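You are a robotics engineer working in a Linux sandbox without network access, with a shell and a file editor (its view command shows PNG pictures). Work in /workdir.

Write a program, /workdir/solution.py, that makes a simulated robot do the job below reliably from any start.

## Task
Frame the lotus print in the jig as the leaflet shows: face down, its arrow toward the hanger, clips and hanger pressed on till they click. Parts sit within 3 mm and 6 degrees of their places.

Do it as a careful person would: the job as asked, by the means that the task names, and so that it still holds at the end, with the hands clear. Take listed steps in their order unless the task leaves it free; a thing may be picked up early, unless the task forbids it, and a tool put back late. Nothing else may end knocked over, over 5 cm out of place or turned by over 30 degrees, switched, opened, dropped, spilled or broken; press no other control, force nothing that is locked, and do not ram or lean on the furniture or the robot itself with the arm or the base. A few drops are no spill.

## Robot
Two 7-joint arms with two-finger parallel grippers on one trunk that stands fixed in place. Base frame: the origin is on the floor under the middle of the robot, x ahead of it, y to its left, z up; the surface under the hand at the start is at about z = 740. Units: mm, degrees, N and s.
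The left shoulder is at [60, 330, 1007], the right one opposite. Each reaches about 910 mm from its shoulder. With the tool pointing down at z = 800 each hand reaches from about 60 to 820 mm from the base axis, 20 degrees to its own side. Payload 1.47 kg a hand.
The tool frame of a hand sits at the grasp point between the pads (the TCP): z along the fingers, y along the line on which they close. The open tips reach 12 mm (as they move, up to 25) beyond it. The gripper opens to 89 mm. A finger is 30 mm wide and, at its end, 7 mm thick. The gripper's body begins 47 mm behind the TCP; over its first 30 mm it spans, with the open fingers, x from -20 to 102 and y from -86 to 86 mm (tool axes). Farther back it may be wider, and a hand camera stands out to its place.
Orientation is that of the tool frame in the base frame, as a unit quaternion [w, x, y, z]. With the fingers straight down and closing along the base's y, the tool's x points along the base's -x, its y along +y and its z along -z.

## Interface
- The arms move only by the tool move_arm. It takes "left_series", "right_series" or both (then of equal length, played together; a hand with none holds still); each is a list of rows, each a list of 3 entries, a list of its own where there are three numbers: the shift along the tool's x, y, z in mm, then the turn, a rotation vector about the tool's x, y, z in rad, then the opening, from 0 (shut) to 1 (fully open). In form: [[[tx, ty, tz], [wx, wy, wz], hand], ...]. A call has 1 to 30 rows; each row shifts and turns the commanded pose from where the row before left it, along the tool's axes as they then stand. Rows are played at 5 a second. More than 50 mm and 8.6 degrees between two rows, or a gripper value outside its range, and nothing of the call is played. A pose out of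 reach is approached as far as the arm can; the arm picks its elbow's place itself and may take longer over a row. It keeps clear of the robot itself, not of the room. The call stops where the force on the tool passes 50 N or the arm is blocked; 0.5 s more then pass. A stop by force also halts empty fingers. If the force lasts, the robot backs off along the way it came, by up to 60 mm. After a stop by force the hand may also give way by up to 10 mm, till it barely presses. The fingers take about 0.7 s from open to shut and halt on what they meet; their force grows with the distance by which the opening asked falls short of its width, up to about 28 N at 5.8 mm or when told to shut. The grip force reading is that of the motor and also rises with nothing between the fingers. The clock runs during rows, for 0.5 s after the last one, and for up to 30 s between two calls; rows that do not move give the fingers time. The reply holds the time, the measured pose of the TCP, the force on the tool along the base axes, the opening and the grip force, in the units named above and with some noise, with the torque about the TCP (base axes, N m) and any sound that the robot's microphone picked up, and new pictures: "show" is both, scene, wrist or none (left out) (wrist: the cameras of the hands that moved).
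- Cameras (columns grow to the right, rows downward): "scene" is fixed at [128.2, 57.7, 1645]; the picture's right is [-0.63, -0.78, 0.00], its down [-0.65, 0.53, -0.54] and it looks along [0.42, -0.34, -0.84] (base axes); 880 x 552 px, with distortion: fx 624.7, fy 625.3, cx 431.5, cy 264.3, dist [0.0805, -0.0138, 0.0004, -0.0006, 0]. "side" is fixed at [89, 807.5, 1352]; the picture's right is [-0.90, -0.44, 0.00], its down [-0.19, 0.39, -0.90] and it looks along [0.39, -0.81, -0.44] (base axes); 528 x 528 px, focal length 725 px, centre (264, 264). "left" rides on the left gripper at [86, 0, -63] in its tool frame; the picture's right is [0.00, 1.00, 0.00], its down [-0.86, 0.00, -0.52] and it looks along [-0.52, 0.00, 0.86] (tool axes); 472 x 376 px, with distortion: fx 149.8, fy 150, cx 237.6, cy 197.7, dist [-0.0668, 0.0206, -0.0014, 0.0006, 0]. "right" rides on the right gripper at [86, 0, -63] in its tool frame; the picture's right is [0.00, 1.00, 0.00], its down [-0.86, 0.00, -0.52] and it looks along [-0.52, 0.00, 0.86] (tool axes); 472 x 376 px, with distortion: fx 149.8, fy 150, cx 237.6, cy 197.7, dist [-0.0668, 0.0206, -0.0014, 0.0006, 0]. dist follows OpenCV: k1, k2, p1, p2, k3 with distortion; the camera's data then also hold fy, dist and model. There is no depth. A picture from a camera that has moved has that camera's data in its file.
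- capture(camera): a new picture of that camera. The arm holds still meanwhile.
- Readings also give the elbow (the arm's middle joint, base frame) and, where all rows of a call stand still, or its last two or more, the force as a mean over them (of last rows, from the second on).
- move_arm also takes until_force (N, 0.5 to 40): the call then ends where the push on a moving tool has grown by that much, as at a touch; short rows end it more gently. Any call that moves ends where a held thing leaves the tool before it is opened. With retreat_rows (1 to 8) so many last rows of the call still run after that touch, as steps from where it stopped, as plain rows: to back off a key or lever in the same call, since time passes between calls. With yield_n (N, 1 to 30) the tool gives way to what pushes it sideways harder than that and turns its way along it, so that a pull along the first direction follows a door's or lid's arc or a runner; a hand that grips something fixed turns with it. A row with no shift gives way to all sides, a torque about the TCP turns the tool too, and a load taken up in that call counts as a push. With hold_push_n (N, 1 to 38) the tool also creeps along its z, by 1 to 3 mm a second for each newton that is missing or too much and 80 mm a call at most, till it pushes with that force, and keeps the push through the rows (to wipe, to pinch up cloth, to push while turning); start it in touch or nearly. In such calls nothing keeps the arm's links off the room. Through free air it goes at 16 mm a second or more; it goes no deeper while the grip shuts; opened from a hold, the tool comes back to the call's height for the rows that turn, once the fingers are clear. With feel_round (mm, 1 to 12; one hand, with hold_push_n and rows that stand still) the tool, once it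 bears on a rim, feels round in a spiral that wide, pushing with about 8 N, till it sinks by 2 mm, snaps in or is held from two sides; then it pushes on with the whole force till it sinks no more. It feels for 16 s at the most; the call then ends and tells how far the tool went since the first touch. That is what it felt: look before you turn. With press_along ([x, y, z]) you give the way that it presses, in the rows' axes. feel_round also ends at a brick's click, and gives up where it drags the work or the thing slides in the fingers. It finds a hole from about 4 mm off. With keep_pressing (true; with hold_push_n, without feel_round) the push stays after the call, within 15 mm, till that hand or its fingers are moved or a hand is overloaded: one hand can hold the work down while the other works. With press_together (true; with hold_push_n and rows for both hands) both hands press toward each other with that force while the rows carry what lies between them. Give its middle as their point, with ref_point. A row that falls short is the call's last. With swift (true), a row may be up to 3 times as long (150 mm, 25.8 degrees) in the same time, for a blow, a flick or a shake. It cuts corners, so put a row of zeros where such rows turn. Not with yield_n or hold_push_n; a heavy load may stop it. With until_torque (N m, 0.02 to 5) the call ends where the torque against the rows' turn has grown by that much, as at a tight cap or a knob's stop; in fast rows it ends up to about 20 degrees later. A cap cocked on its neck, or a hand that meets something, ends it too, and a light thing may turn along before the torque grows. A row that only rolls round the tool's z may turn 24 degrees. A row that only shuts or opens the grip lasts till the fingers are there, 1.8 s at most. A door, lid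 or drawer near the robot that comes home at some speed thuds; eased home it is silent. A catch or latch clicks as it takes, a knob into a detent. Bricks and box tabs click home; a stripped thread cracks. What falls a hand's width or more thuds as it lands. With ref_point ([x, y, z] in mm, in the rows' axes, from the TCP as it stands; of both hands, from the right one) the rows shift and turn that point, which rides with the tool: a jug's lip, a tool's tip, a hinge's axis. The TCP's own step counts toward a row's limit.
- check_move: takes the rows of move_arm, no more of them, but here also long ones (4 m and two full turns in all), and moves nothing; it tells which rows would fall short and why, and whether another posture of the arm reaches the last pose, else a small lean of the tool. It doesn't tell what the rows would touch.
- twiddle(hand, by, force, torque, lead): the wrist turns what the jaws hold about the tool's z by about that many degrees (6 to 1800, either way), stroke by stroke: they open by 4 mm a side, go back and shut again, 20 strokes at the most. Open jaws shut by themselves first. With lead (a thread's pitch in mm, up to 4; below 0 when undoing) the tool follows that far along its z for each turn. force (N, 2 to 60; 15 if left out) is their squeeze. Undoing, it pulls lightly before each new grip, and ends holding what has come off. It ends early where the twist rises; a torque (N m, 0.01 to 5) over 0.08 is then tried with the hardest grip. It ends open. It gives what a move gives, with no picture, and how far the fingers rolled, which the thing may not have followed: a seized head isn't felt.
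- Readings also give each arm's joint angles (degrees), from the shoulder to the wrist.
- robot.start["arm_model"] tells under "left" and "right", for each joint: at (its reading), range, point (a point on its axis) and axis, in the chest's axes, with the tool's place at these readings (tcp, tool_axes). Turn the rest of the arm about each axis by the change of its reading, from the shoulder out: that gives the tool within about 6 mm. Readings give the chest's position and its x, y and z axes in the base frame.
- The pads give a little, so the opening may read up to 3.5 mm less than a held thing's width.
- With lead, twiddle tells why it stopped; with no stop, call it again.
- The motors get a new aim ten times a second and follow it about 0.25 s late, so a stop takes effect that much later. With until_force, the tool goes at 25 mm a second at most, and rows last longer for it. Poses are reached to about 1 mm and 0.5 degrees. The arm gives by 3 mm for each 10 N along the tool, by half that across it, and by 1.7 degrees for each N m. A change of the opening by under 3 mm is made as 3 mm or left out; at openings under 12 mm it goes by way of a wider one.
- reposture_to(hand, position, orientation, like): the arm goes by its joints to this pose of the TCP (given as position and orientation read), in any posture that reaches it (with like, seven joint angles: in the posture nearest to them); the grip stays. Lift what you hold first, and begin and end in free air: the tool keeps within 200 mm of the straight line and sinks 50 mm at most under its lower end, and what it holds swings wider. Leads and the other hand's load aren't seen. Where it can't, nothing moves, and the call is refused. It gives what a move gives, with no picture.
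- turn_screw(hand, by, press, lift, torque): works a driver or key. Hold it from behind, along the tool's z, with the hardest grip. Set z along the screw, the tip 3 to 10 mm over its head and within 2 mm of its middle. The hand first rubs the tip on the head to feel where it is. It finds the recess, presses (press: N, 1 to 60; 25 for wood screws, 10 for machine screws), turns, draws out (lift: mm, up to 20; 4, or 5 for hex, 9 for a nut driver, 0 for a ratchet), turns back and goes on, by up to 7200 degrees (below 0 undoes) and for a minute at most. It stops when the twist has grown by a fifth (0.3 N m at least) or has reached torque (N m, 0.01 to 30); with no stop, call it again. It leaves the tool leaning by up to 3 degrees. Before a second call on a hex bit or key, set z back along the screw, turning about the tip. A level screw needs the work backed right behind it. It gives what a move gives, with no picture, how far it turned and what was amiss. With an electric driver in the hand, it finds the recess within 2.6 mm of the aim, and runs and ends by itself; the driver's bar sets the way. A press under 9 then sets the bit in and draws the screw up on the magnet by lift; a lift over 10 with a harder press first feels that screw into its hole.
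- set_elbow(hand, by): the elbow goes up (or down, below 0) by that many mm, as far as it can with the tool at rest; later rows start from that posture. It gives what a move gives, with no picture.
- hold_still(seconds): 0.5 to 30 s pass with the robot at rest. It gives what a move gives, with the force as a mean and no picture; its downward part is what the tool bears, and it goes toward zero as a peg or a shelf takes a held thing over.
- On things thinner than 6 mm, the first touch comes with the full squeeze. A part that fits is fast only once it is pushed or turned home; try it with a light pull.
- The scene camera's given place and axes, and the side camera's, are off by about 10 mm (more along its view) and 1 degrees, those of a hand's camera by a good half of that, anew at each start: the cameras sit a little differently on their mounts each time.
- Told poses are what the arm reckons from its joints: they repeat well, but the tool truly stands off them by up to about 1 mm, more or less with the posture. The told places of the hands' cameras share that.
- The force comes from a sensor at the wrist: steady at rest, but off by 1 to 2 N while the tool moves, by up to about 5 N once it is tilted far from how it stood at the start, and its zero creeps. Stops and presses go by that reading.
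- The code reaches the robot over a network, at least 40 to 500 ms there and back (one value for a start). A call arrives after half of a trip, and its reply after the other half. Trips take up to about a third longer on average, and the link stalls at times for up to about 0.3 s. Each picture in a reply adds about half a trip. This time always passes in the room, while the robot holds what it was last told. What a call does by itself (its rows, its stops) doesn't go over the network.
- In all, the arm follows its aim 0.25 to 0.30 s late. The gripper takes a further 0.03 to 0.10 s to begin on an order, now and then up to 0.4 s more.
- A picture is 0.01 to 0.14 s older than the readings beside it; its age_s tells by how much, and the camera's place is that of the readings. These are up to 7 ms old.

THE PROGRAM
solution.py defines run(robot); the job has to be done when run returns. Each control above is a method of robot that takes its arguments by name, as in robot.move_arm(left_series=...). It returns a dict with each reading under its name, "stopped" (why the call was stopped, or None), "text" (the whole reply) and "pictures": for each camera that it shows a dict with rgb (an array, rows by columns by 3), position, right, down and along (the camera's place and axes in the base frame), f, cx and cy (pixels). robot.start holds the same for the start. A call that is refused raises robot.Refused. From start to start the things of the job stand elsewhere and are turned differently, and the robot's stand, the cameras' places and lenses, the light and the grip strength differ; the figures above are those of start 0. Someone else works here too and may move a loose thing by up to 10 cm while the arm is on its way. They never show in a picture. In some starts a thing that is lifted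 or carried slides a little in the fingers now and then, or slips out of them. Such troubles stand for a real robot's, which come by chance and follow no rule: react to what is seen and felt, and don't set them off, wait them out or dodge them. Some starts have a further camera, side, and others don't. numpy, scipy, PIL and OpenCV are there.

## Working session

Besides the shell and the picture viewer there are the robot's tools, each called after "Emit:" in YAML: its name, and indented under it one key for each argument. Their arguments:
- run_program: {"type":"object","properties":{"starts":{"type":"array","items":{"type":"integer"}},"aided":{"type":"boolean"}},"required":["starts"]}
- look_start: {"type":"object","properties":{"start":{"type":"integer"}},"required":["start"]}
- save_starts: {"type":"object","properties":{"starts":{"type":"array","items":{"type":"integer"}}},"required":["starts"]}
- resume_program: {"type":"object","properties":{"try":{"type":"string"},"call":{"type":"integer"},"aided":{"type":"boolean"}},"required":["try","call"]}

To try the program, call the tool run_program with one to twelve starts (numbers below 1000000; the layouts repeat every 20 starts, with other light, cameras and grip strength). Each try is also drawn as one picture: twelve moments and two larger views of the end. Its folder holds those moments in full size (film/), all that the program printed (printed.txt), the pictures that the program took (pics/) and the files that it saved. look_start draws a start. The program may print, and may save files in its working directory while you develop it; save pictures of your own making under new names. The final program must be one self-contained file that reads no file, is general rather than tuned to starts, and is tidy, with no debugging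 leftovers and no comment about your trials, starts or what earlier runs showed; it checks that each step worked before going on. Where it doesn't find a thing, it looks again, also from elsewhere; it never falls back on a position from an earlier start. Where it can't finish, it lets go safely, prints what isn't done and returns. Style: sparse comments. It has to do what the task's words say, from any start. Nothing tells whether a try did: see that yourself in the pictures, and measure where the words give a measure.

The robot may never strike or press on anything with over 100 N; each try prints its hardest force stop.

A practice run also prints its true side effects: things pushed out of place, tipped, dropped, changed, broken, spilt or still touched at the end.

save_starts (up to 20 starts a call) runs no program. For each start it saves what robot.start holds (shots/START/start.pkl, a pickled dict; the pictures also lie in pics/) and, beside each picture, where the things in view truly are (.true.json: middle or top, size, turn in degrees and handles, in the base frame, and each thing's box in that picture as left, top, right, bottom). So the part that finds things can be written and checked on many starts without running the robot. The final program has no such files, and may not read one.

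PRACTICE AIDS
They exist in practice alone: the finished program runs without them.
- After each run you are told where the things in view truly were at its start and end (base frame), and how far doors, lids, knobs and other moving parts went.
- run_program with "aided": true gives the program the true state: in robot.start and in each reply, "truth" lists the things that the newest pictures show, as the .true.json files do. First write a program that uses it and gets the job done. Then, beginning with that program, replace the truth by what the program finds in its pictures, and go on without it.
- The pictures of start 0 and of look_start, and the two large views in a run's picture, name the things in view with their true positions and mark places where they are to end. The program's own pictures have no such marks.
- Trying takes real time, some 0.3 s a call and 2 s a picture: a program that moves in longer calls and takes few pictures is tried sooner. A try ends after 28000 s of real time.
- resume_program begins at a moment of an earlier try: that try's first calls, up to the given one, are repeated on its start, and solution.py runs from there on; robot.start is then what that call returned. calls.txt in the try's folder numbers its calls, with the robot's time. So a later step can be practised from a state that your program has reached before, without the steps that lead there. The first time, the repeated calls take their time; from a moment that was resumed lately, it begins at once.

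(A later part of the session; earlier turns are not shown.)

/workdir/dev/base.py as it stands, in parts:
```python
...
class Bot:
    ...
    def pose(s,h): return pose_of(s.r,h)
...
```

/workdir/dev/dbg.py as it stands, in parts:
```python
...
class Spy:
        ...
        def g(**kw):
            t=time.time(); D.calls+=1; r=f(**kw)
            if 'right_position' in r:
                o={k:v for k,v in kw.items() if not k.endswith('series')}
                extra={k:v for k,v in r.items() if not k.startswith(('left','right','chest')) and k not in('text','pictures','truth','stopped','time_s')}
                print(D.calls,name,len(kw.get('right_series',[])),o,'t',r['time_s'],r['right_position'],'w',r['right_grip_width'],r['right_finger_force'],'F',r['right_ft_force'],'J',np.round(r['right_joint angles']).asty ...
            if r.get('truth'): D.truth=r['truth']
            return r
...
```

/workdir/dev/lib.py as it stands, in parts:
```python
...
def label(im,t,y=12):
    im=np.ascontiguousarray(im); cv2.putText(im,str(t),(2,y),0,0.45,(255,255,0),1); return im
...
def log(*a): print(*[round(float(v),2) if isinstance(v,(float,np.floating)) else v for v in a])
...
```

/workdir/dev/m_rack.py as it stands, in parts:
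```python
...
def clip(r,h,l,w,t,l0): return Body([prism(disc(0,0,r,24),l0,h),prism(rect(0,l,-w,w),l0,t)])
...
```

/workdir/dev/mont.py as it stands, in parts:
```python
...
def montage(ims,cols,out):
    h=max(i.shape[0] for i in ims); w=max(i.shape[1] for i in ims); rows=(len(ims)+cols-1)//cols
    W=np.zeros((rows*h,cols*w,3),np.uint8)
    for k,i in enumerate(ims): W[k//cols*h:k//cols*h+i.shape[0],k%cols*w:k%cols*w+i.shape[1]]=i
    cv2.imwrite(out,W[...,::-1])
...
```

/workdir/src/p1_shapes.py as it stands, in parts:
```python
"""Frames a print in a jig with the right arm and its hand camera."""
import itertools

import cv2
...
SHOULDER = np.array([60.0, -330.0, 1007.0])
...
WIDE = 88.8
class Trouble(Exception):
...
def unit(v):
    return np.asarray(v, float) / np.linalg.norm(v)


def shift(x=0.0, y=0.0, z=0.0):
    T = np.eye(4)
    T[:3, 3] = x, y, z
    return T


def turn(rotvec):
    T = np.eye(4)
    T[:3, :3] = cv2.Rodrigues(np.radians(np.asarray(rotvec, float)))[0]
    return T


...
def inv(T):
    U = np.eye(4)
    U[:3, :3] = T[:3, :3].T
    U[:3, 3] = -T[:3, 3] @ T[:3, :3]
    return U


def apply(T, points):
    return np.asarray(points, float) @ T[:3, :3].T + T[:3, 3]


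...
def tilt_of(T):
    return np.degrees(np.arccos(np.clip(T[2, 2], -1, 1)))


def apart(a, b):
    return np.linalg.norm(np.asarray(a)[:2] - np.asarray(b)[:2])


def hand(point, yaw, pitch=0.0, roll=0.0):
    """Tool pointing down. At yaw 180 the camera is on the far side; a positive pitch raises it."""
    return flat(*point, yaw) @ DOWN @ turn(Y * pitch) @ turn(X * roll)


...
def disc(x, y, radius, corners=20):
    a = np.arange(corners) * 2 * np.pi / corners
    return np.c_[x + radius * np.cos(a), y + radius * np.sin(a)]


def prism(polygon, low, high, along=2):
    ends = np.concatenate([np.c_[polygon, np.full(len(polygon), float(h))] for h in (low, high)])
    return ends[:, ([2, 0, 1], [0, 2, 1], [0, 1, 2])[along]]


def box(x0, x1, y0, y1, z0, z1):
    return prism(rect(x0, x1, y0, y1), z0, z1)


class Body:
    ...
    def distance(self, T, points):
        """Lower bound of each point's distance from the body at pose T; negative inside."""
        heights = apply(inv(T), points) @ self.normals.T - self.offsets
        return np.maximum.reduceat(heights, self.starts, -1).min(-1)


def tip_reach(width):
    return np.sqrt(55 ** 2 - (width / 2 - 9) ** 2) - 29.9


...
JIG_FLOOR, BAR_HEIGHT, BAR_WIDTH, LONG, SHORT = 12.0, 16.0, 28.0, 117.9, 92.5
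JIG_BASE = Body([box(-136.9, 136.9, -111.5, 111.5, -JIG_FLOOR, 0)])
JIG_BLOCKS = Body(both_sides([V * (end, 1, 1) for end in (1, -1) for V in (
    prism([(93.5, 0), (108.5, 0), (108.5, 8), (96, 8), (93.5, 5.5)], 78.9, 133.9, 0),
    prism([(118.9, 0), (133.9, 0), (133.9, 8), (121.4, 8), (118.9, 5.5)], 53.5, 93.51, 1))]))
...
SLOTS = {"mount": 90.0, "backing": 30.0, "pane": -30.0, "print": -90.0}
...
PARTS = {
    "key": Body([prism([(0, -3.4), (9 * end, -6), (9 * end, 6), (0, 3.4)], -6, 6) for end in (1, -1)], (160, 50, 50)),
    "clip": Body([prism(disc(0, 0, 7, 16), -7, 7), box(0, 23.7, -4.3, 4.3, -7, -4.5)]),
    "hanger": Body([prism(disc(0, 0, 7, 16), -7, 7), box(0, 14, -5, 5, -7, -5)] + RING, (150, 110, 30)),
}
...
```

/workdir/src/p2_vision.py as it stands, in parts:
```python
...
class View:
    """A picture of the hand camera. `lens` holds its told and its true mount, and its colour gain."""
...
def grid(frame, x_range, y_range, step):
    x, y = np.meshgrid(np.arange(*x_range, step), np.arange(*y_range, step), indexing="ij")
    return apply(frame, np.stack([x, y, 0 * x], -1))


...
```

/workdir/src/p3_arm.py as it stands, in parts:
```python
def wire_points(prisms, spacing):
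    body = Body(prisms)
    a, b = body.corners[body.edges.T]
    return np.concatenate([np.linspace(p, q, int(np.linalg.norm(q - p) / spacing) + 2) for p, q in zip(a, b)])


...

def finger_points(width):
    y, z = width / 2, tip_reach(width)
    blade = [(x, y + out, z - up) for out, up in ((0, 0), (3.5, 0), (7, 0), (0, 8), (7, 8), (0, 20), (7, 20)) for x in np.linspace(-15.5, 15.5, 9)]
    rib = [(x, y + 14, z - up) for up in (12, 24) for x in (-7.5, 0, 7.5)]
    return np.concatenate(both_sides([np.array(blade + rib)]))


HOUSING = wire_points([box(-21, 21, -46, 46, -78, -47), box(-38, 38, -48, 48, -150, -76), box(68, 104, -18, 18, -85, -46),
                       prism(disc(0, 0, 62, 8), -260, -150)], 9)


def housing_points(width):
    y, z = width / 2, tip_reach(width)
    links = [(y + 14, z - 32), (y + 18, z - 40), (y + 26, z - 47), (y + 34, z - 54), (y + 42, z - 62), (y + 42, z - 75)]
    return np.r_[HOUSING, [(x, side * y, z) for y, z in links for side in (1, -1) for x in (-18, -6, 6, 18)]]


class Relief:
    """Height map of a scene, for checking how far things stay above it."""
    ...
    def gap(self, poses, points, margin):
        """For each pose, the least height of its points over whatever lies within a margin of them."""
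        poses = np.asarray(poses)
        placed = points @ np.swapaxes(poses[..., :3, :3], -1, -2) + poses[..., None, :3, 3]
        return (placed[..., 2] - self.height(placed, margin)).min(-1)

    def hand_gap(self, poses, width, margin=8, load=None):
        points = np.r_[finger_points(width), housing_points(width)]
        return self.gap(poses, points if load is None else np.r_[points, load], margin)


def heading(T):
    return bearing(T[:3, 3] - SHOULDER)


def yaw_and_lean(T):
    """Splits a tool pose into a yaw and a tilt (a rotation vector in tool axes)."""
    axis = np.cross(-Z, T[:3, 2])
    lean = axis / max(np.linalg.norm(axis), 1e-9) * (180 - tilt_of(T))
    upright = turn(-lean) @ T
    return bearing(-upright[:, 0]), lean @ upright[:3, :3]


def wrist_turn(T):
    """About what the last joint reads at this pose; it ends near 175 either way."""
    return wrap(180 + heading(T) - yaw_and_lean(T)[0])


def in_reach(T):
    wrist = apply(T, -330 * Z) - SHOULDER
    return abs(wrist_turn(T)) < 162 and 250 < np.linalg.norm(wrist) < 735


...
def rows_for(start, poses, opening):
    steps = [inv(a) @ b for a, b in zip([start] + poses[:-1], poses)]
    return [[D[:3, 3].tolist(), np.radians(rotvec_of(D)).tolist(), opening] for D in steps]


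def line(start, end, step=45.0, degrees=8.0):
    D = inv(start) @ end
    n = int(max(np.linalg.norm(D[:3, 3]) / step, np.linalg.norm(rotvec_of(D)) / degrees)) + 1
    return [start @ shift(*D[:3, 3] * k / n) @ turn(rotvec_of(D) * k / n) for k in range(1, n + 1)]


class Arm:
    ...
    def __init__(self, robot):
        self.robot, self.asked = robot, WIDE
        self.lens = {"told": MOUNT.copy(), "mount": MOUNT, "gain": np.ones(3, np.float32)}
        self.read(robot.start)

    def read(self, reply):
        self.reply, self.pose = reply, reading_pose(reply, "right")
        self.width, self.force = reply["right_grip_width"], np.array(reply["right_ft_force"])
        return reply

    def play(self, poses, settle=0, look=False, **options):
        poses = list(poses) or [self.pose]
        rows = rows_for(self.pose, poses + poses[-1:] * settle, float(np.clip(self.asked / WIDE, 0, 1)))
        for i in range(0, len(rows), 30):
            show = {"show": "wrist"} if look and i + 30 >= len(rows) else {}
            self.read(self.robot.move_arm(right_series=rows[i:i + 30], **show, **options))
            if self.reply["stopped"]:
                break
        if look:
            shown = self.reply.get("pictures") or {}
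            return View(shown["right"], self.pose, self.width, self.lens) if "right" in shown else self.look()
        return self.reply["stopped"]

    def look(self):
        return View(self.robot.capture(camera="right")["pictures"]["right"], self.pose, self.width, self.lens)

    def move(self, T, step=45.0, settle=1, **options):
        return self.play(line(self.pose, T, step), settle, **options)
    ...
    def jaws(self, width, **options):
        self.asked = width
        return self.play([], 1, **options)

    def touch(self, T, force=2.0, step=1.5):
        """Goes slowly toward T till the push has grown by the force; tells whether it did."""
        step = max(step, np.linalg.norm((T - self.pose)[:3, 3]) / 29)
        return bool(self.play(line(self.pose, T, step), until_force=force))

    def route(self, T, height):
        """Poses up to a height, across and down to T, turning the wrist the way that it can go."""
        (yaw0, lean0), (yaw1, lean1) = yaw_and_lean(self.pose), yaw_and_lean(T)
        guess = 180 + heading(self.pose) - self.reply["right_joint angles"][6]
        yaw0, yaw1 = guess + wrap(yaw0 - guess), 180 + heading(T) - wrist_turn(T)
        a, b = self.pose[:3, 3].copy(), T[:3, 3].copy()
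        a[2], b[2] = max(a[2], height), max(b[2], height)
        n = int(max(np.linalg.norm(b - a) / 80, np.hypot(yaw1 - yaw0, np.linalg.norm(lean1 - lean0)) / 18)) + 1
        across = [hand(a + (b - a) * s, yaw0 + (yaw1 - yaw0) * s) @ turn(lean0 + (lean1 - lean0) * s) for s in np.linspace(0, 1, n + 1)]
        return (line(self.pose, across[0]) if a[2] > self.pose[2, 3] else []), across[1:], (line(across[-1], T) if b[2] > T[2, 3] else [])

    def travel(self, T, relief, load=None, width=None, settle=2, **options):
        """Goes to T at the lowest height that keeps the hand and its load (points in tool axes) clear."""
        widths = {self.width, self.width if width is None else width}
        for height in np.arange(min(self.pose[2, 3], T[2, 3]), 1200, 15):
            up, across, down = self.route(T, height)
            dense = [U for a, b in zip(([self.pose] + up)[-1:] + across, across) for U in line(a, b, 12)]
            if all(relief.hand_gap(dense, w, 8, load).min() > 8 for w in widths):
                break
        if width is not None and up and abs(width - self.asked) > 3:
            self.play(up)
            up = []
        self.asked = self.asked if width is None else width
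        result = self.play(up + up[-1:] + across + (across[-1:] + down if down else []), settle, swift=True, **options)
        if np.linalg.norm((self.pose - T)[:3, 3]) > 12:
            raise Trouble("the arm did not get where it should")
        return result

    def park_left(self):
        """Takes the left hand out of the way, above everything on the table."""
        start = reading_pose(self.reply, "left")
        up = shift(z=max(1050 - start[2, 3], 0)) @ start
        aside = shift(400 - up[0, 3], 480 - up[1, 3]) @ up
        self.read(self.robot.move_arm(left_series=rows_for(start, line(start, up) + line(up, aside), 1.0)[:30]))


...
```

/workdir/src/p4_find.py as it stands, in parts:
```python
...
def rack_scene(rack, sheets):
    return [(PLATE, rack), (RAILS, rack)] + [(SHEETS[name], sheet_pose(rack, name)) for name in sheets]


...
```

View /workdir/v/a.png

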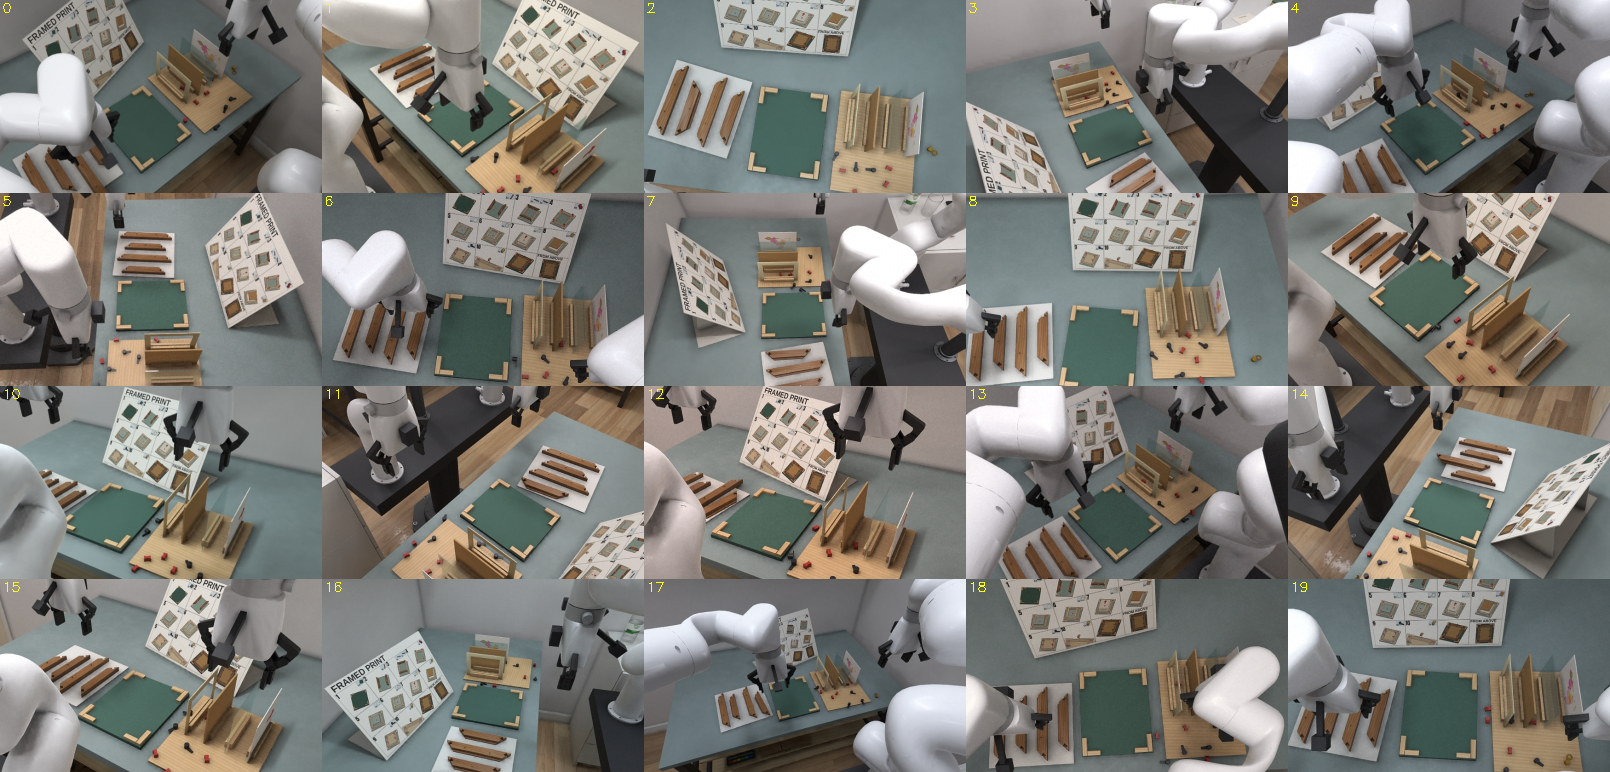

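View /workdir/v/b.png

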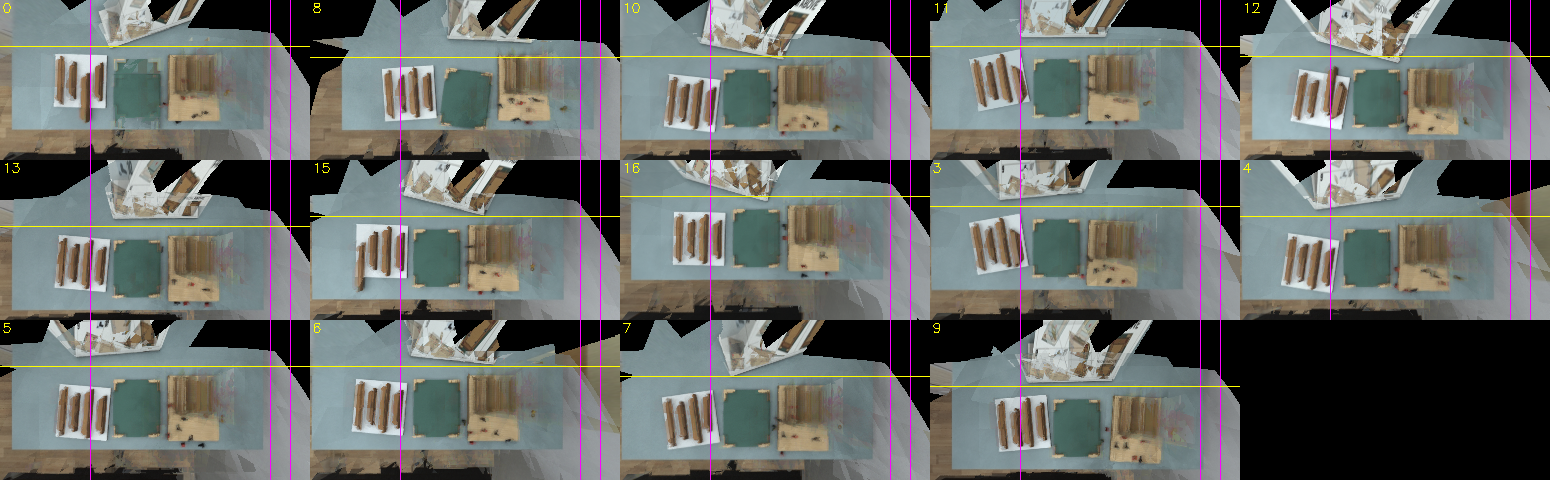

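```bash
cd /workdir && python3 - <<'E'
p='/workdir/src/p3_arm.py'; s=open(p).read()
s=s.replace("prism(disc(0, 0, 62, 8), -260, -150)], 9)","prism(disc(0, 0, 62, 8), -380, -150)], 11)")
a=s.index("    def play(self"); b=s.index("    def look(self)")
s=s[:a]+'''    def play(self, poses, settle=0, look=False, **options):
        """Plays poses as rows. Gives a view if asked to look, else whether a force stopped the call."""
        poses = list(poses) or [self.pose]
        rows = rows_for(self.pose, poses + poses[-1:] * settle, float(np.clip(self.asked / WIDE, 0, 1)))
        for i in range(0, len(rows), 30):
            show = {"show": "wrist"} if look and i + 30 >= len(rows) else {}
            self.read(self.robot.move_arm(right_series=rows[i:i + 30], **show, **options))
            if self.reply["stopped"]:
                break
        if self.held and self.width < self.held.grip - max(4.5, self.held.grip / 3) and self.asked == 0:
            raise Trouble(f"the {self.held.kind} slipped out of the fingers")
        if look:
            shown = self.reply.get("pictures") or {}
            return View(shown["right"], self.pose, self.width, self.lens) if "right" in shown else self.look()
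        return bool(self.reply["stopped"])

'''+s[b:]
s=s.replace("self.robot, self.asked = robot, WIDE\n","self.robot, self.asked, self.held = robot, WIDE, None\n")
a=s.index("    def touch(self"); b=s.index("    def park_left")
s=s[:a]+'''    def touch(self, T, force=2.0, step=1.5):
        """Goes slowly toward T till the push has grown by the force; tells whether it did."""
        step = max(step, np.linalg.norm((T - self.pose)[:3, 3]) / 28)
        return self.play(line(self.pose, T, step), 1, until_force=force)

    def route(self, T, height, pace):
        """Poses up to a height, across and down to T, turning the wrist the way that it can go."""
        (yaw0, lean0), (yaw1, lean1) = yaw_and_lean(self.pose), yaw_and_lean(T)
        yaw0, yaw1 = (180 + heading(U) - wrist_turn(U) for U in (self.pose, T))
        a, b = self.pose[:3, 3].copy(), T[:3, 3].copy()
        a[2], b[2] = max(a[2], height), max(b[2], height)
        n = int(max(np.linalg.norm(b - a) / 80, np.hypot(yaw1 - yaw0, np.linalg.norm(lean1 - lean0)) / 18) / pace) + 1
        across = [hand(a + (b - a) * s, yaw0 + (yaw1 - yaw0) * s) @ turn(lean0 + (lean1 - lean0) * s) for s in np.linspace(0, 1, n + 1)]
        up = line(self.pose, across[0], 45 * pace) if a[2] > self.pose[2, 3] else []
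        return up, across[1:], (line(across[-1], T, 45 * pace) if b[2] > T[2, 3] else [])

    def travel(self, T, relief, width=None, settle=2, **options):
        """Goes to T at the lowest height that keeps the hand and its load clear."""
        widths = {self.width, self.width if width is None else width}
        load = apply(self.held.in_hand, wire_points(self.held.body.prisms, 12)) if self.held else None
        for height in np.arange(min(self.pose[2, 3], T[2, 3]), 1200, 12):
            up, across, down = self.route(T, height, 0.6 if self.held else 1.0)
            dense = [U for a, b in zip(([self.pose] + up)[-1:] + across, across) for U in line(a, b, 12)]
            if all(relief.hand_gap(dense, w, 8, load).min() > 7 for w in widths):
                break
        else:
            raise Trouble("there is no free way for the hand")
        if width is not None and up and abs(width - self.asked) > 3:
            self.play(up)
            up = []
        self.asked = self.asked if width is None else width
        result = self.play(up + up[-1:] + across + (across[-1:] + down if down else []), settle, swift=True, **options)
        if np.linalg.norm((self.pose - T)[:3, 3]) > 8:
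            raise Trouble("the arm did not get where it should")
        return result

    def grip(self, thing, width):
        """Shuts the fingers on a thing of that width."""
        self.jaws(0)
        log('grip', thing.kind, width, self.width)  #dbg
        if not width - 4.2 < self.width < width + 2:
            self.jaws(width + 8)
            raise Trouble(f"the fingers missed the {thing.kind}")
        self.held, thing.grip, thing.in_hand = thing, width, inv(self.pose) @ thing.T

    def release(self, play=6.0, **options):
        thing, self.held = self.held, None
        thing.T = self.pose @ thing.in_hand
        return self.jaws(thing.grip + play, **options)

'''+s[b:]
s=s.replace('''def in_reach(T):
    wrist = apply(T, -330 * Z) - SHOULDER
    return abs(wrist_turn(T)) < 162 and 250 < np.linalg.norm(wrist) < 735
''','''def strain(T):
    """0 for a pose that is easy for the arm, 1 at the end of its reach or of its wrist's range."""
    wrist = apply(T, -330 * Z) - SHOULDER
    return max(0, (abs(wrist_turn(T)) - 130) / 32, (np.linalg.norm(wrist) - 660) / 65, (330 - np.hypot(*wrist[:2])) / 100)
''')
open(p,'w').write(s)
E
cat > src/p5_grasp.py <<'E'


class Thing:
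    def __init__(self, kind, body, T):
        self.kind, self.body, self.T = kind, body, T
        self.grip = self.in_hand = None

    @property
    def middle(self):
        return apply(self.T, self.body.corners.mean(0))


def bar_grip(offset, side, pitch, depth):
    """Tool pose in a bar's axes that has the pads' lowest corner at an offset along it and a depth under its top."""
    T = hand((0, 0, 0), side, pitch)
    corner = apply(T, (-15 * np.sign(pitch), 0, tip_reach(BAR_WIDTH)))
    return shift(*(np.array([offset, BAR_WIDTH / 2, BAR_HEIGHT - depth]) - corner)) @ T


def plan_bar_grip(bar, seat, relief):
    """The best grip, in the bar's axes, with room for the hand both where it lies and at its seat."""
    half = bar.body.corners[:, 0].max()
    options = []
    for side, forward, pitch, depth in itertools.product((0, 180), np.arange(40 - half, half - 39, 12), (0, 10, -10, 20, -20), (9, 6.5)):
        G = bar_grip(forward * (1 if side else -1), side, pitch, depth)
        hard = max(strain(bar.T @ G), strain(shift(z=40) @ bar.T @ G), strain(seat @ G))
        if hard < 1:
            options.append((abs(forward - max(half - 95, 0)) / 30 + abs(pitch) / 8 + 4 * hard + 9 - depth, G))
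    for _, G in sorted(options, key=lambda item: item[0]):
        if min(relief.hand_gap(bar.T @ G, BAR_WIDTH + 11, 2), relief.hand_gap(seat @ G, BAR_WIDTH + 6, 1)) > 0.7:
            return G
    return None


def pinches(kind):
    """Ways to pinch a small part, in its axes: the closing line, the width and where the pads can bear."""
    square = np.array(list(itertools.product(np.linspace(-6, 6, 5), repeat=2)))
    if kind == "key":
        flanks = [(x, 0, z) for x in (-9, 9) for z in np.linspace(-6, 6, 5)]
        return [(X, 18, np.insert(square, 0, 0, 1)), (Y, 12, np.array(flanks)), (Z, 12, np.insert(square * (1.4, 0.7), 2, 0, 1))]
    end, hub = PARTS[kind].corners[:, 0].max(), np.outer(np.linspace(-7, 7, 8), Z)
    return [(apply(turn(Z * angle), Y), 14, hub) for angle in range(0, 180, 15)] + [
        (Z, 14, np.c_[np.r_[disc(0, 0, 6.5, 12), disc(0, 0, 3, 6)], np.zeros(18)]),
        (X, end + 7, np.array([((end - 7) / 2, y, -6) for y in (-2, 0, 2)]))]


def pad_faces(width):
    x, z = np.meshgrid(np.linspace(-15.5, 15.5, 17), tip_reach(width) - np.arange(0, 20, 2.0))
    return np.concatenate([np.c_[x.ravel(), np.full(x.size, side * width / 2), z.ravel()] for side in (1, -1)])


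def tipping(kind, in_hand):
    """The tool pitch at which to set a held part down, and its tilt from upright then."""
    pitches = np.arange(-20, 66, 2.5)
    up = in_hand[0, 2] * np.sin(np.radians(pitches)) - in_hand[2, 2] * np.cos(np.radians(pitches))
    tilts = np.degrees(np.arccos(np.clip(abs(up) if kind == "key" else up, -1, 1)))
    best = (tilts + 0.05 * abs(pitches)).argmin()
    return pitches[best], tilts[best]


def is_upright(part):
    return min(tilt_of(part.T), 180 - tilt_of(part.T) if part.kind == "key" else 180) < 8


def lowest(T, points):
    return apply(T, points)[:, 2].min()


def plan_pinch(part, relief, seats=lambda T: False):
    """The best pinch of a small part, as (tool pose, width, opening, whether it can go straight to its seat).

    `seats` tells whether the part can be seated when it has a given pose in the hand.
    """
    options = []
    for axis, width, patch in pinches(part.kind):
        across, patch = part.T[:3, :3] @ axis, apply(part.T, patch)
        for y, pitch in itertools.product((across, -across) if abs(across[2]) < 0.36 else (), (0, 12, -12, 24, -24, 36)):
            R = np.eye(4)
            R[:3, 0] = unit(np.cross(y, -Z))
            R[:3, 1:3] = np.c_[y, np.cross(R[:3, 0], y)]
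            R = R @ turn(Y * pitch)
            local = apply(inv(R), patch)
            hard = strain(shift(*part.middle) @ R)
            in_hand = inv(R) @ part.T
            release, tilt = tipping(part.kind, in_hand)
            spread = np.ptp(local[:, 0])
            for slide, bite in itertools.product((0, 5, -5, 9, -9, 13, -13, 17, -17), (3, 4.5, 6, 8, 10, 12)) if hard < 1 else ():
                centre = np.array([local[:, 0].mean() - slide, local[:, 1].mean(), local[:, 2].min() + bite - tip_reach(width)])
                inset = np.minimum(local[:, 2].min() + bite - local[:, 2], 15 - abs(local[:, 0] - centre[0]))
                if inset.max() < 2.5 or (width == 12 and spread > 15 and np.ptp(local[inset > 0.5, 0]) < 13):
                    continue
                T = R @ shift(*centre)
                cost = abs(pitch) / 12 + abs(slide) / 12 + 3 * hard + 9 / inset.max() + 2 * (width > 20) + 12 * abs(y[2])
                options.append([cost, T, width, release, tilt])

    for option in options:
        _, T, width, release, tilt = option
        in_hand, down = inv(T) @ part.T, hand((0, 0, 0), 0, release)
        corners = np.array([(x, 0, tip_reach(width)) for x in (-15, 15)])
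        sticks_out = lowest(down, corners) - lowest(down @ in_hand, part.body.corners)
        direct = is_upright(part) and sticks_out > 4.5 and seats(in_hand)
        option[0] += (direct if direct else 10 + max(3 - sticks_out, 0) / 2 + (tilt / 10 if tilt < 33 else 12 + 10 * (tilt > 125)))
        option[3:] = [bool(direct)]

    for slack, opening in (1.5, 8), (1.0, 5):
        for cost, T, width, direct in sorted(options, key=lambda item: item[0]):
            way = [T @ shift(z=-back) for back in (0, 12, 30)]
            if (relief.gap(way, finger_points(width + opening), round(slack)).min() > slack
                    and relief.gap(way, housing_points(width + opening), 4).min() > 4
                    and part.body.distance(inv(T) @ part.T, pad_faces(width + 4)).min() > 1.7):
                log('pinch', part.kind, cost, width, opening, direct, np.round(yaw_and_lean(T)[0]), yaw_and_lean(T)[1], (inv(T) @ part.T)[:3, 3])  #dbg
                return T, width, width + opening, direct
    return None
E
cd dev; cat > t11.py <<'E'
from lib import *
import lib
cal=pickle.load(open('cal2.pkl','rb')); racks=pickle.load(open('rack.pkl','rb')); parts=pickle.load(open('parts.pkl','rb'))
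L=[]; lib.log=lambda *a:L.append(a)
for r,(lens,jig) in list(cal.items()):
    rack=racks[r]; things=[]
    for k,T in parts[r]:
        t=Thing(k,PARTS[k],T)
        if all(apart(t.middle,u.middle)>12 for u in things): things.append(t)
    for t in things:
        if t.kind!='key' and is_upright(t): continue
        scene=[(JIG_BASE,jig),(JIG_BLOCKS,jig)]+rack_scene(rack,list(SLOTS) if t.kind=='key' else [])+[(u.body,u.T) for u in things if u is not t]
        t0=time.time(); L.clear(); g=plan_pinch(t,Relief(scene,jig[2,3]-12),lambda H:1e-3)
        if g is None or not g[3] or L[0][2]>3: print(r[9:],t.kind,apply(inv(rack),t.middle).round(),'tilt %d xz %.1f'%(tilt_of(t.T),t.T[2,0]),*([np.round(a,1) for a in L[0][2:]] if L else ['NONE']),'%.1fs'%(time.time()-t0))
E
OMP_NUM_THREADS=1 python3 t11.py
```

```text
Traceback (most recent call last):
  File "/workdir/dev/t11.py", line 14, in <module>
    if g is None or not g[3] or L[0][2]>3: print(r[9:],t.kind,apply(inv(rack),t.middle).round(),'tilt %d xz %.1f'%(tilt_of(t.T),t.T[2,0]),*([np.round(a,1) for a in L[0][2:]] if L else ['NONE']),'%.1fs'%(time.time()-t0))
                                                                                                                                             ~~~~~~~~^^^^^
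numpy._core._exceptions._UFuncOutputCastingError: Cannot cast ufunc 'multiply' output from dtype('float64') to dtype('bool') with casting rule 'same_kind'
```

```bash
cd /workdir/dev; sed -i 's/np.round(a,1) for a/np.round(a*1.0,0).astype(int) for a/' t11.py; sed -i 's/(direct if direct else 10/(0 if direct else 10/' ../src/p5_grasp.py; OMP_NUM_THREADS=1 python3 t11.py
```

```text
0 key [-42.  -0.   5.] tilt 0 xz 0.0 4 18 8 1 177 [ 0 24  0] [-5  0 29] 0.1s
0 key [-48.  60.   5.] tilt 0 xz 0.0 NONE 0.2s
0 key [-80. 143.   1.] tilt 89 xz -1.0 24 12 8 0 62 [0 0 0] [-5  0 27] 0.1s
0 key [34. 55.  6.] tilt 0 xz -0.0 NONE 0.2s
8 key [-168.  -19.    1.] tilt 28 xz -0.4 NONE 0.1s
8 key [-75.  26.   5.] tilt 0 xz 0.0 3 18 8 1 56 [  0 -12   0] [ 0  0 28] 0.1s
8 key [-24.   2.   5.] tilt 0 xz 0.0 NONE 0.1s
10 key [-169.   98.   -2.] tilt 0 xz -0.0 NONE 0.2s
10 clip [ 37. 135.  -2.] tilt 118 xz -0.3 NONE 0.8s
10 clip [-26. 143.  -1.] tilt 89 xz -0.2 26 14 8 0 156 [0 0 0] [-13   0  28] 0.3s
11 key [-174.  -17.    1.] tilt 89 xz -1.0 14 12 8 0 169 [0 0 0] [-9  0 26] 0.1s
11 key [-60. -11.   5.] tilt 0 xz -0.0 18 18 5 0 -45 [  0 -24   0] [-5  0 30] 0.3s
11 key [-63. -59.   5.] tilt 0 xz -0.0 8 18 8 1 164 [ 0 36  0] [-5  0 30] 0.1s
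12 key [ 42. 136.  -3.] tilt 90 xz 0.0 18 18 8 0 -103 [  0 -24   0] [ 0  0 27] 0.1s
12 key [-49.  58.   5.] tilt 0 xz 0.0 NONE 0.3s
12 key [11.  5.  6.] tilt 0 xz 0.0 NONE 0.2s
12 clip [-96. 145.  -2.] tilt 90 xz -0.1 33 31 5 0 -69 [  3 -24   0] [18 -8 21] 0.7s
12 clip [206. 160.   8.] tilt 93 xz -0.5 15 14 8 0 86 [0 0 0] [-13   0  16] 0.1s
13 key [-176.  -71.   -2.] tilt 89 xz 0.0 15 18 8 0 6 [0 0 0] [-13   0  21] 0.1s
13 key [-167.   37.    2.] tilt 73 xz -0.5 28 12 8 0 149 [16  0  0] [ 5  0 23] 0.0s
13 key [-76.  19.   5.] tilt 0 xz -0.0 3 18 8 1 68 [  0 -12   0] [ 0  0 28] 0.1s
13 key [64. 66.  5.] tilt 0 xz 0.0 NONE 0.2s
13 clip [100. 153.  -4.] tilt 89 xz 0.1 33 31 8 0 -98 [  4 -24   0] [18  8 21] 0.4s
13 clip [-16. -94.   7.] tilt 73 xz 1.0 17 14 8 0 2 [-4  0  0] [-13   0  24] 0.2s
13 hanger [   1. -128.   -0.] tilt 21 xz 0.4 13 14 8 0 45 [-3  0  0] [-5  0 27] 0.4s
15 key [-167.   62.    2.] tilt 143 xz -0.5 NONE 0.0s
15 key [63. 62.  6.] tilt 0 xz -0.0 NONE 0.1s
16 key [  0. 141.  -2.] tilt 90 xz 0.0 18 18 8 0 -90 [  0 -12   0] [ 0  0 26] 0.1s
16 key [-174.  -70.    1.] tilt 89 xz -1.0 15 12 8 0 171 [0 0 0] [-9  0 28] 0.1s
16 key [-6. 65.  5.] tilt 0 xz 0.0 NONE 0.2s
16 clip [-184.   46.   -2.] tilt 89 xz -0.1 23 14 8 0 66 [0 0 0] [-5  0 22] 0.1s
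16 clip [ 60. 141.  -2.] tilt 88 xz -0.2 25 14 8 0 177 [1 0 0] [ 0  0 28] 0.2s
3 key [-118.  144.   -2.] tilt 89 xz -0.0 21 18 8 0 -101 [  0 -12   0] [ 5  0 26] 0.1s
3 key [-73.   4.   5.] tilt 0 xz -0.0 NONE 0.3s
3 key [40. 58.  6.] tilt 0 xz 0.0 NONE 0.2s
3 clip [ 138. -133.   -0.] tilt 138 xz -0.1 NONE 0.6s
3 clip [ 123. -132.   -3.] tilt 140 xz 0.2 NONE 0.7s
4 key [-55. 133.  -3.] tilt 90 xz -0.0 17 18 8 0 -80 [  0 -12   0] [-5  0 29] 0.1s
4 key [-137.  135.   -3.] tilt 0 xz 0.0 4 18 8 1 74 [ 0 12  0] [ 0  0 29] 0.1s
5 key [-180.   47.   -2.] tilt 89 xz 0.0 16 18 8 0 12 [0 0 0] [-13   0  21] 0.1s
5 key [ 14. 119.   5.] tilt 0 xz -0.0 NONE 0.2s
5 key [-36. -62.   5.] tilt 0 xz -0.0 NONE 0.2s
5 clip [-183.  -48.   -2.] tilt 90 xz -0.2 18 14 8 0 22 [-5  0  0] [-13   0  22] 0.2s
5 hanger [ -49. -144.   -0.] tilt 89 xz 0.1 16 14 8 0 71 [3 0 0] [-13   0  21] 0.2s
6 key [-5.  6.  6.] tilt 21 xz -0.3 NONE 0.2s
6 clip [-67. 145.  -2.] tilt 89 xz -0.1 37 31 8 0 88 [ 6 36  0] [-18  -8  20] 0.4s
7 key [-174.  103.    1.] tilt 90 xz -1.0 16 12 8 0 84 [0 0 0] [-9  0 28] 0.0s
7 key [ 7. 60.  6.] tilt 16 xz -0.3 NONE 0.2s
7 key [52. 59.  5.] tilt 0 xz -0.0 NONE 0.2s
7 clip [-44. 144.  -2.] tilt 90 xz -0.2 26 14 8 0 144 [0 0 0] [-13   0  28] 0.3s
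9 key [-54. -33.   6.] tilt 0 xz -0.0 5 18 8 1 -14 [  0 -12   0] [ 0  0 28] 0.1s
9 key [-39.  65.   6.] tilt 0 xz -0.0 NONE 0.3s
9 clip [-67. 171.  -1.] tilt 109 xz -0.1 30 14 8 0 -169 [20  0  0] [-9  0 29] 0.3s
```

```bash
cd /workdir/dev; cat > t12.py <<'E'
from lib import *
cal=pickle.load(open('cal2.pkl','rb')); racks=pickle.load(open('rack.pkl','rb')); parts=pickle.load(open('parts.pkl','rb')); ims=[]
for r,(lens,jig) in list(cal.items()):
    rack=racks[r]; scene=[(JIG_BASE,jig),(JIG_BLOCKS,jig)]+rack_scene(rack,list(SLOTS))+[(PARTS[k],T) for k,T in parts[r]]
    R=Relief(scene,jig[2,3]-12); G=grid(rack,(-200,130),(-160,190),1.1); h=R.height(G)-jig[2,3]+12
    im=cv2.applyColorMap((h*8).clip(0,255).astype(np.uint8),cv2.COLORMAP_VIRIDIS)[::-1,::-1,::-1].copy(); ims.append(label(im,r[9:]))
montage(ims,5,'../v/a.png')
E
OMP_NUM_THREADS=1 python3 t12.py
```

```text
(no output)
```

View /workdir/v/a.png

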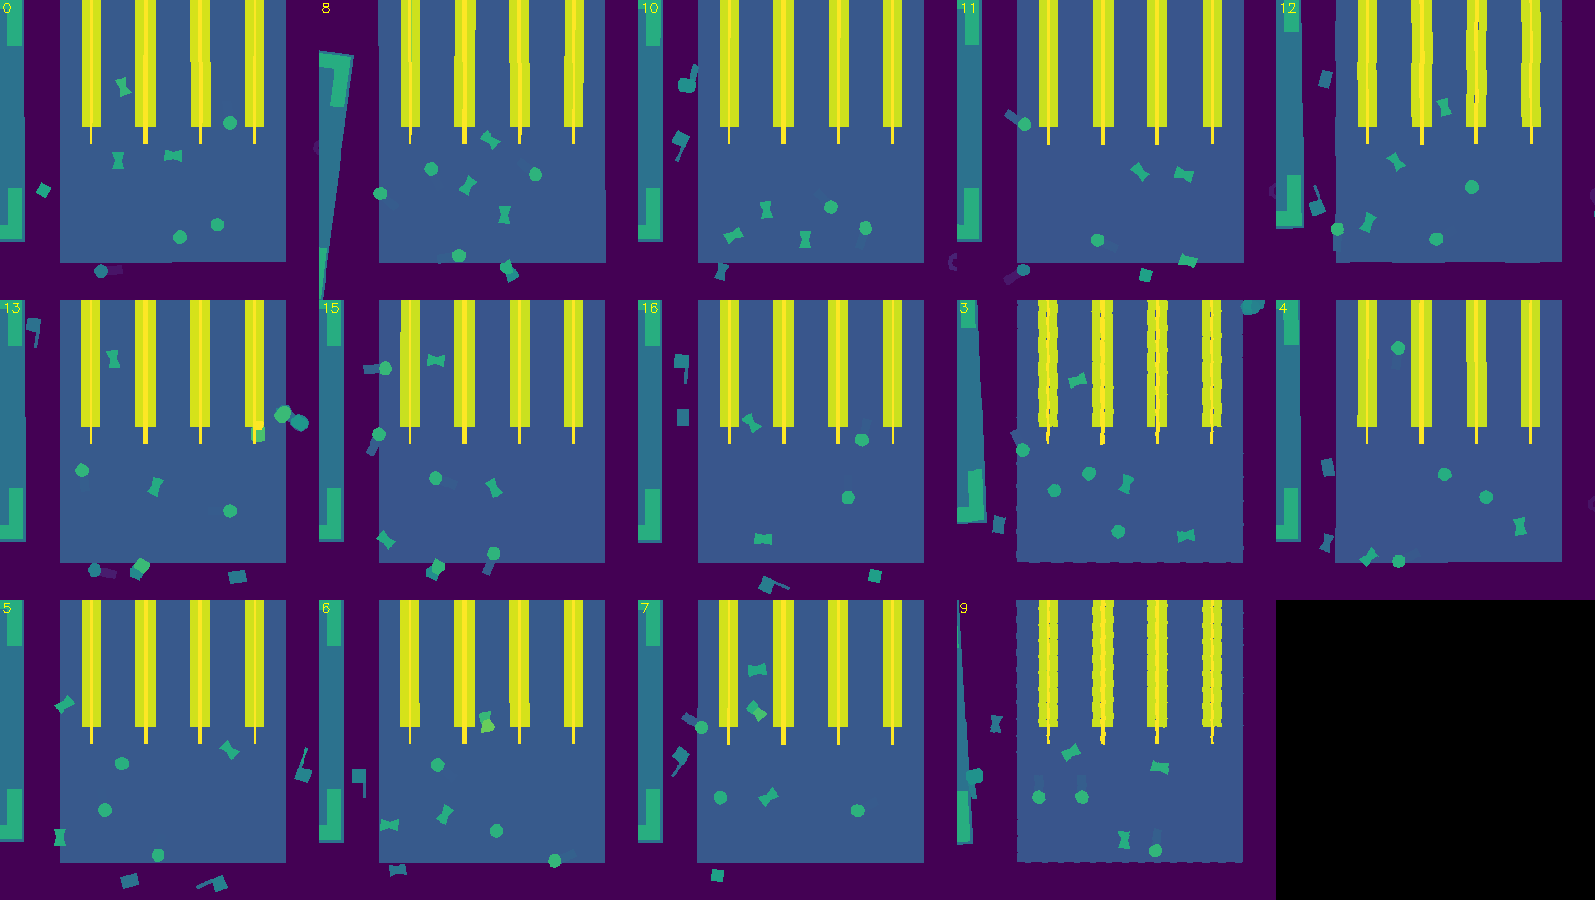

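```bash
cd /workdir && python3 - <<'E'
p='/workdir/src/p3_arm.py'; s=open(p).read()
s=s.replace("box(68, 104, -18, 18, -85, -46),\n                       prism","box(68, 104, -18, 18, -85, -46),\n                       box(38, 70, -8, 8, -150, -90), prism")
a=s.index("    def grip(self"); b=s.index("    def release(self")
s=s[:a]+'''    def take(self, thing, grip):
        """Comes down on a thing from close above and shuts the fingers on it."""
        if self.touch(grip.tool, 4, 3) and np.linalg.norm((self.pose - grip.tool)[:3, 3]) > 2:
            raise Trouble(f"something is in the way of the {thing.kind}")
        off = (inv(self.pose) @ grip.tool)[:3, 3]
        self.jaws(0)
        log('take', thing.kind, grip.width, self.width, off, self.force)  #dbg
        if not grip.width - 4.2 < self.width < grip.width + 2:
            self.jaws(grip.opening)
            raise Trouble(f"the fingers missed the {thing.kind}")
        self.held, thing.grip, thing.in_hand = thing, grip.width, shift(off[0], 0, off[2]) @ grip.in_hand

'''+s[b:]
open(p,'w').write(s)

p='/workdir/src/p5_grasp.py'; s=open(p).read()
s=s.replace('''class Thing:''','''Grip = collections.namedtuple("Grip", "tool in_hand width opening direct")


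class Thing:''')
s=s.replace('''    """The best grip, in the bar's axes, with room for the hand both where it lies and at its seat."""''','''    """The best grip with room for the hand both where the bar lies and at its seat."""''')
s=s.replace("            return G\n","            return Grip(bar.T @ G, inv(G), BAR_WIDTH, BAR_WIDTH + 11, True)\n")
a=s.index("def plan_pinch")
s=s[:a]+'''def pinch_options(part, relief):
    """Yields (cost, tool pose, the part's pose in the hand, width, whether the pads hold it true)."""
    for axis, width, patch in pinches(part.kind):
        across, patch = part.T[:3, :3] @ axis, apply(part.T, patch)
        for y, pitch in itertools.product((across, -across) if abs(across[2]) < 0.36 else (), (0, 12, -12, 24, -24, 36)):
            R = np.eye(4)
            R[:3, 0] = unit(np.cross(y, -Z))
            R[:3, 1:3] = np.c_[y, np.cross(R[:3, 0], y)]
            R = R @ turn(Y * pitch)
            local = apply(inv(R), patch)
            for roll in (0, 9, -9, 18, -18) if part.kind == "key" else (0,):
                middle = shift(*patch.mean(0))
                rolled = middle @ R @ turn(X * roll) @ inv(middle @ R)
                near = rolled @ middle @ R @ shift(z=-32)
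                hard = strain(near)
                if hard >= 1 or relief.gap([near @ shift(x) for x in (-13, 0, 13)], housing_points(width), 0).max() < 0:
                    continue
                for slide, bite in itertools.product((0, 5, -5, 9, -9, 13, -13, 17, -17), (3, 4.5, 6, 8, 10, 12)):
                    x, tip = local[:, 0].mean() - slide, local[:, 2].min() + bite
                    inset = np.minimum(tip - local[:, 2], 15 - abs(local[:, 0] - x))
                    if inset.max() < 2.5 + abs(roll) / 6:
                        continue
                    true = not (width == 12 and np.ptp(local[inset > 0.5][:, ::2], axis=0).max() < 13)
                    T = R @ shift(x, local[:, 1].mean(), tip - tip_reach(width))
                    cost = (abs(pitch) + abs(slide) + 4 * abs(roll)) / 12 + 3 * hard + 9 / inset.max()
                    yield cost + 2 * (width > 20) + 12 * abs(y[2]) + 2 * (not true), rolled @ T, inv(T) @ part.T, width, true


def plan_pinch(part, relief, can_seat=lambda in_hand: False):
    """The best grip of a small part: one that lets it be seated at once, else one that lets it be set down upright."""
    options = []
    for cost, T, in_hand, width, true in pinch_options(part, relief):
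        pitch, tilt = tipping(part.kind, in_hand)
        down, corners = turn(Y * pitch)[2, :3], np.array([(x, 0, tip_reach(width)) for x in (-15, 15)])
        sticks_out = (apply(in_hand, part.body.corners) @ down).max() - (corners @ down).max()
        direct = true and is_upright(part) and sticks_out > 4.5
        detour = 10 + max(3 - sticks_out, 0) / 2 + (tilt / 10 if tilt < 33 else 12 + 10 * (tilt > 125))
        options += [(cost, T, in_hand, width, True)] * direct + [(cost + detour, T, in_hand, width, False)]
    options.sort(key=lambda item: item[0])
    for slack, play in (1.5, 8), (1.0, 5):
        for cost, T, in_hand, width, direct in options:
            way = [T @ shift(z=-back) for back in (0, 12, 30)]
            if (relief.gap(T, finger_points(width + play), round(slack)) > slack and relief.gap(way, housing_points(width + play), 4).min() > 4
                    and part.body.distance(in_hand, pad_faces(width + 4)).min() > 1.7 and (not direct or can_seat(in_hand))):
                log('pinch', part.kind, cost, width, play, direct, np.round(yaw_and_lean(T)[0]), yaw_and_lean(T)[1], in_hand[:3, 3])  #dbg
                return Grip(T, in_hand, width, width + play, direct)
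    return None
'''
s=s.replace('''def lowest(T, points):
    return apply(T, points)[:, 2].min()


''','')
open(p,'w').write(s)
p='/workdir/src/p1_shapes.py'; s=open(p).read()
s=s.replace("import itertools\n","import collections\nimport functools\nimport itertools\n")
open(p,'w').write(s)
p='/workdir/src/p3_arm.py'; s=open(p).read()
s=s.replace("def finger_points","@functools.lru_cache(64)\ndef finger_points").replace("def housing_points","@functools.lru_cache(64)\ndef housing_points")
open(p,'w').write(s)
E
cd dev; sed -i 's/g is None or not g\[3\] or L\[0\]\[2\]>3/g is None or L[0][2]>3.5/' t11.py; OMP_NUM_THREADS=1 python3 t11.py | grep key
```

```text
Traceback (most recent call last):
  File "/workdir/dev/t11.py", line 13, in <module>
    t0=time.time(); L.clear(); g=plan_pinch(t,Relief(scene,jig[2,3]-12),lambda H:1e-3)
                                 ~~~~~~~~~~^^^^^^^^^^^^^^^^^^^^^^^^^^^^^^^^^^^^^^^^^^^
  File "/workdir/src/p5_grasp.py", line 105, in plan_pinch
    options += [(cost, T, in_hand, width, True)] * direct + [(cost + detour, T, in_hand, width, False)]
               ~~~~~~~~~~~~~~~~~~~~~~~~~~~~~~~~~~^~~~~~~~
TypeError: can't multiply sequence by non-int of type 'numpy.bool'
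```

```bash
cd /workdir/dev; sed -i 's/direct = true and is_upright(part) and sticks_out > 4.5/direct = bool(true and is_upright(part) and sticks_out > 4.5)/' ../src/p5_grasp.py; OMP_NUM_THREADS=1 python3 t11.py | grep key
```

```text
0 key [-42.  -0.   5.] tilt 0 xz 0.0 4 18 8 1 177 [ 0 24  0] [-5  0 29] 0.1s
0 key [-48.  60.   5.] tilt 0 xz 0.0 NONE 0.2s
0 key [-80. 143.   1.] tilt 89 xz -1.0 26 12 8 0 62 [0 0 0] [-5  0 27] 0.3s
0 key [34. 55.  6.] tilt 0 xz -0.0 NONE 0.0s
8 key [-168.  -19.    1.] tilt 28 xz -0.4 18 12 8 0 -149 [-11  24   0] [-9  0 23] 0.2s
8 key [-24.   2.   5.] tilt 0 xz 0.0 NONE 0.1s
10 key [-169.   98.   -2.] tilt 0 xz -0.0 16 12 8 0 166 [0 0 0] [13  0 23] 0.2s
11 key [-174.  -17.    1.] tilt 89 xz -1.0 16 12 8 0 169 [0 0 0] [-9  0 26] 0.2s
11 key [-60. -11.   5.] tilt 0 xz -0.0 7 18 8 1 -45 [-9  0  0] [-9  0 25] 0.1s
11 key [-63. -59.   5.] tilt 0 xz -0.0 8 18 8 1 164 [ 0 36  0] [-5  0 30] 0.1s
12 key [ 42. 136.  -3.] tilt 90 xz 0.0 18 18 8 0 -103 [  0 -24   0] [ 0  0 27] 0.1s
12 key [-49.  58.   5.] tilt 0 xz 0.0 NONE 0.2s
12 key [11.  5.  6.] tilt 0 xz 0.0 NONE 0.0s
13 key [-176.  -71.   -2.] tilt 89 xz 0.0 15 18 8 0 6 [0 0 0] [-13   0  21] 0.3s
13 key [-167.   37.    2.] tilt 73 xz -0.5 28 12 8 0 149 [16  0  0] [ 5  0 23] 0.1s
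13 key [64. 66.  5.] tilt 0 xz 0.0 NONE 0.0s
15 key [-167.   62.    2.] tilt 143 xz -0.5 24 12 5 0 157 [ 11 -11   0] [ 0  0 31] 0.1s
15 key [63. 62.  6.] tilt 0 xz -0.0 NONE 0.0s
16 key [  0. 141.  -2.] tilt 90 xz 0.0 18 18 8 0 -90 [  0 -12   0] [ 0  0 26] 0.2s
16 key [-174.  -70.    1.] tilt 89 xz -1.0 17 12 8 0 171 [0 0 0] [-9  0 28] 0.3s
16 key [-6. 65.  5.] tilt 0 xz 0.0 NONE 0.1s
3 key [-118.  144.   -2.] tilt 89 xz -0.0 21 18 8 0 -101 [  0 -12   0] [ 5  0 26] 0.3s
3 key [-73.   4.   5.] tilt 0 xz -0.0 5 18 8 1 68 [9 0 0] [-5  0 27] 0.1s
3 key [40. 58.  6.] tilt 0 xz 0.0 NONE 0.0s
4 key [-55. 133.  -3.] tilt 90 xz -0.0 17 18 8 0 -80 [  0 -12   0] [-5  0 29] 0.2s
4 key [-137.  135.   -3.] tilt 0 xz 0.0 4 18 8 1 74 [ 0 12  0] [ 0  0 29] 0.2s
5 key [-180.   47.   -2.] tilt 89 xz 0.0 16 18 8 0 12 [0 0 0] [-13   0  21] 0.3s
5 key [ 14. 119.   5.] tilt 0 xz -0.0 21 18 8 0 -141 [-18 -12   0] [-13   0  26] 0.1s
5 key [-36. -62.   5.] tilt 0 xz -0.0 NONE 0.1s
6 key [-5.  6.  6.] tilt 21 xz -0.3 NONE 0.0s
7 key [-174.  103.    1.] tilt 90 xz -1.0 18 12 8 0 84 [0 0 0] [-9  0 28] 0.2s
7 key [ 7. 60.  6.] tilt 16 xz -0.3 NONE 0.0s
7 key [52. 59.  5.] tilt 0 xz -0.0 NONE 0.0s
9 key [-54. -33.   6.] tilt 0 xz -0.0 5 18 8 1 -14 [  0 -12   0] [ 0  0 28] 0.1s
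9 key [-39.  65.   6.] tilt 0 xz -0.0 NONE 0.2s
```

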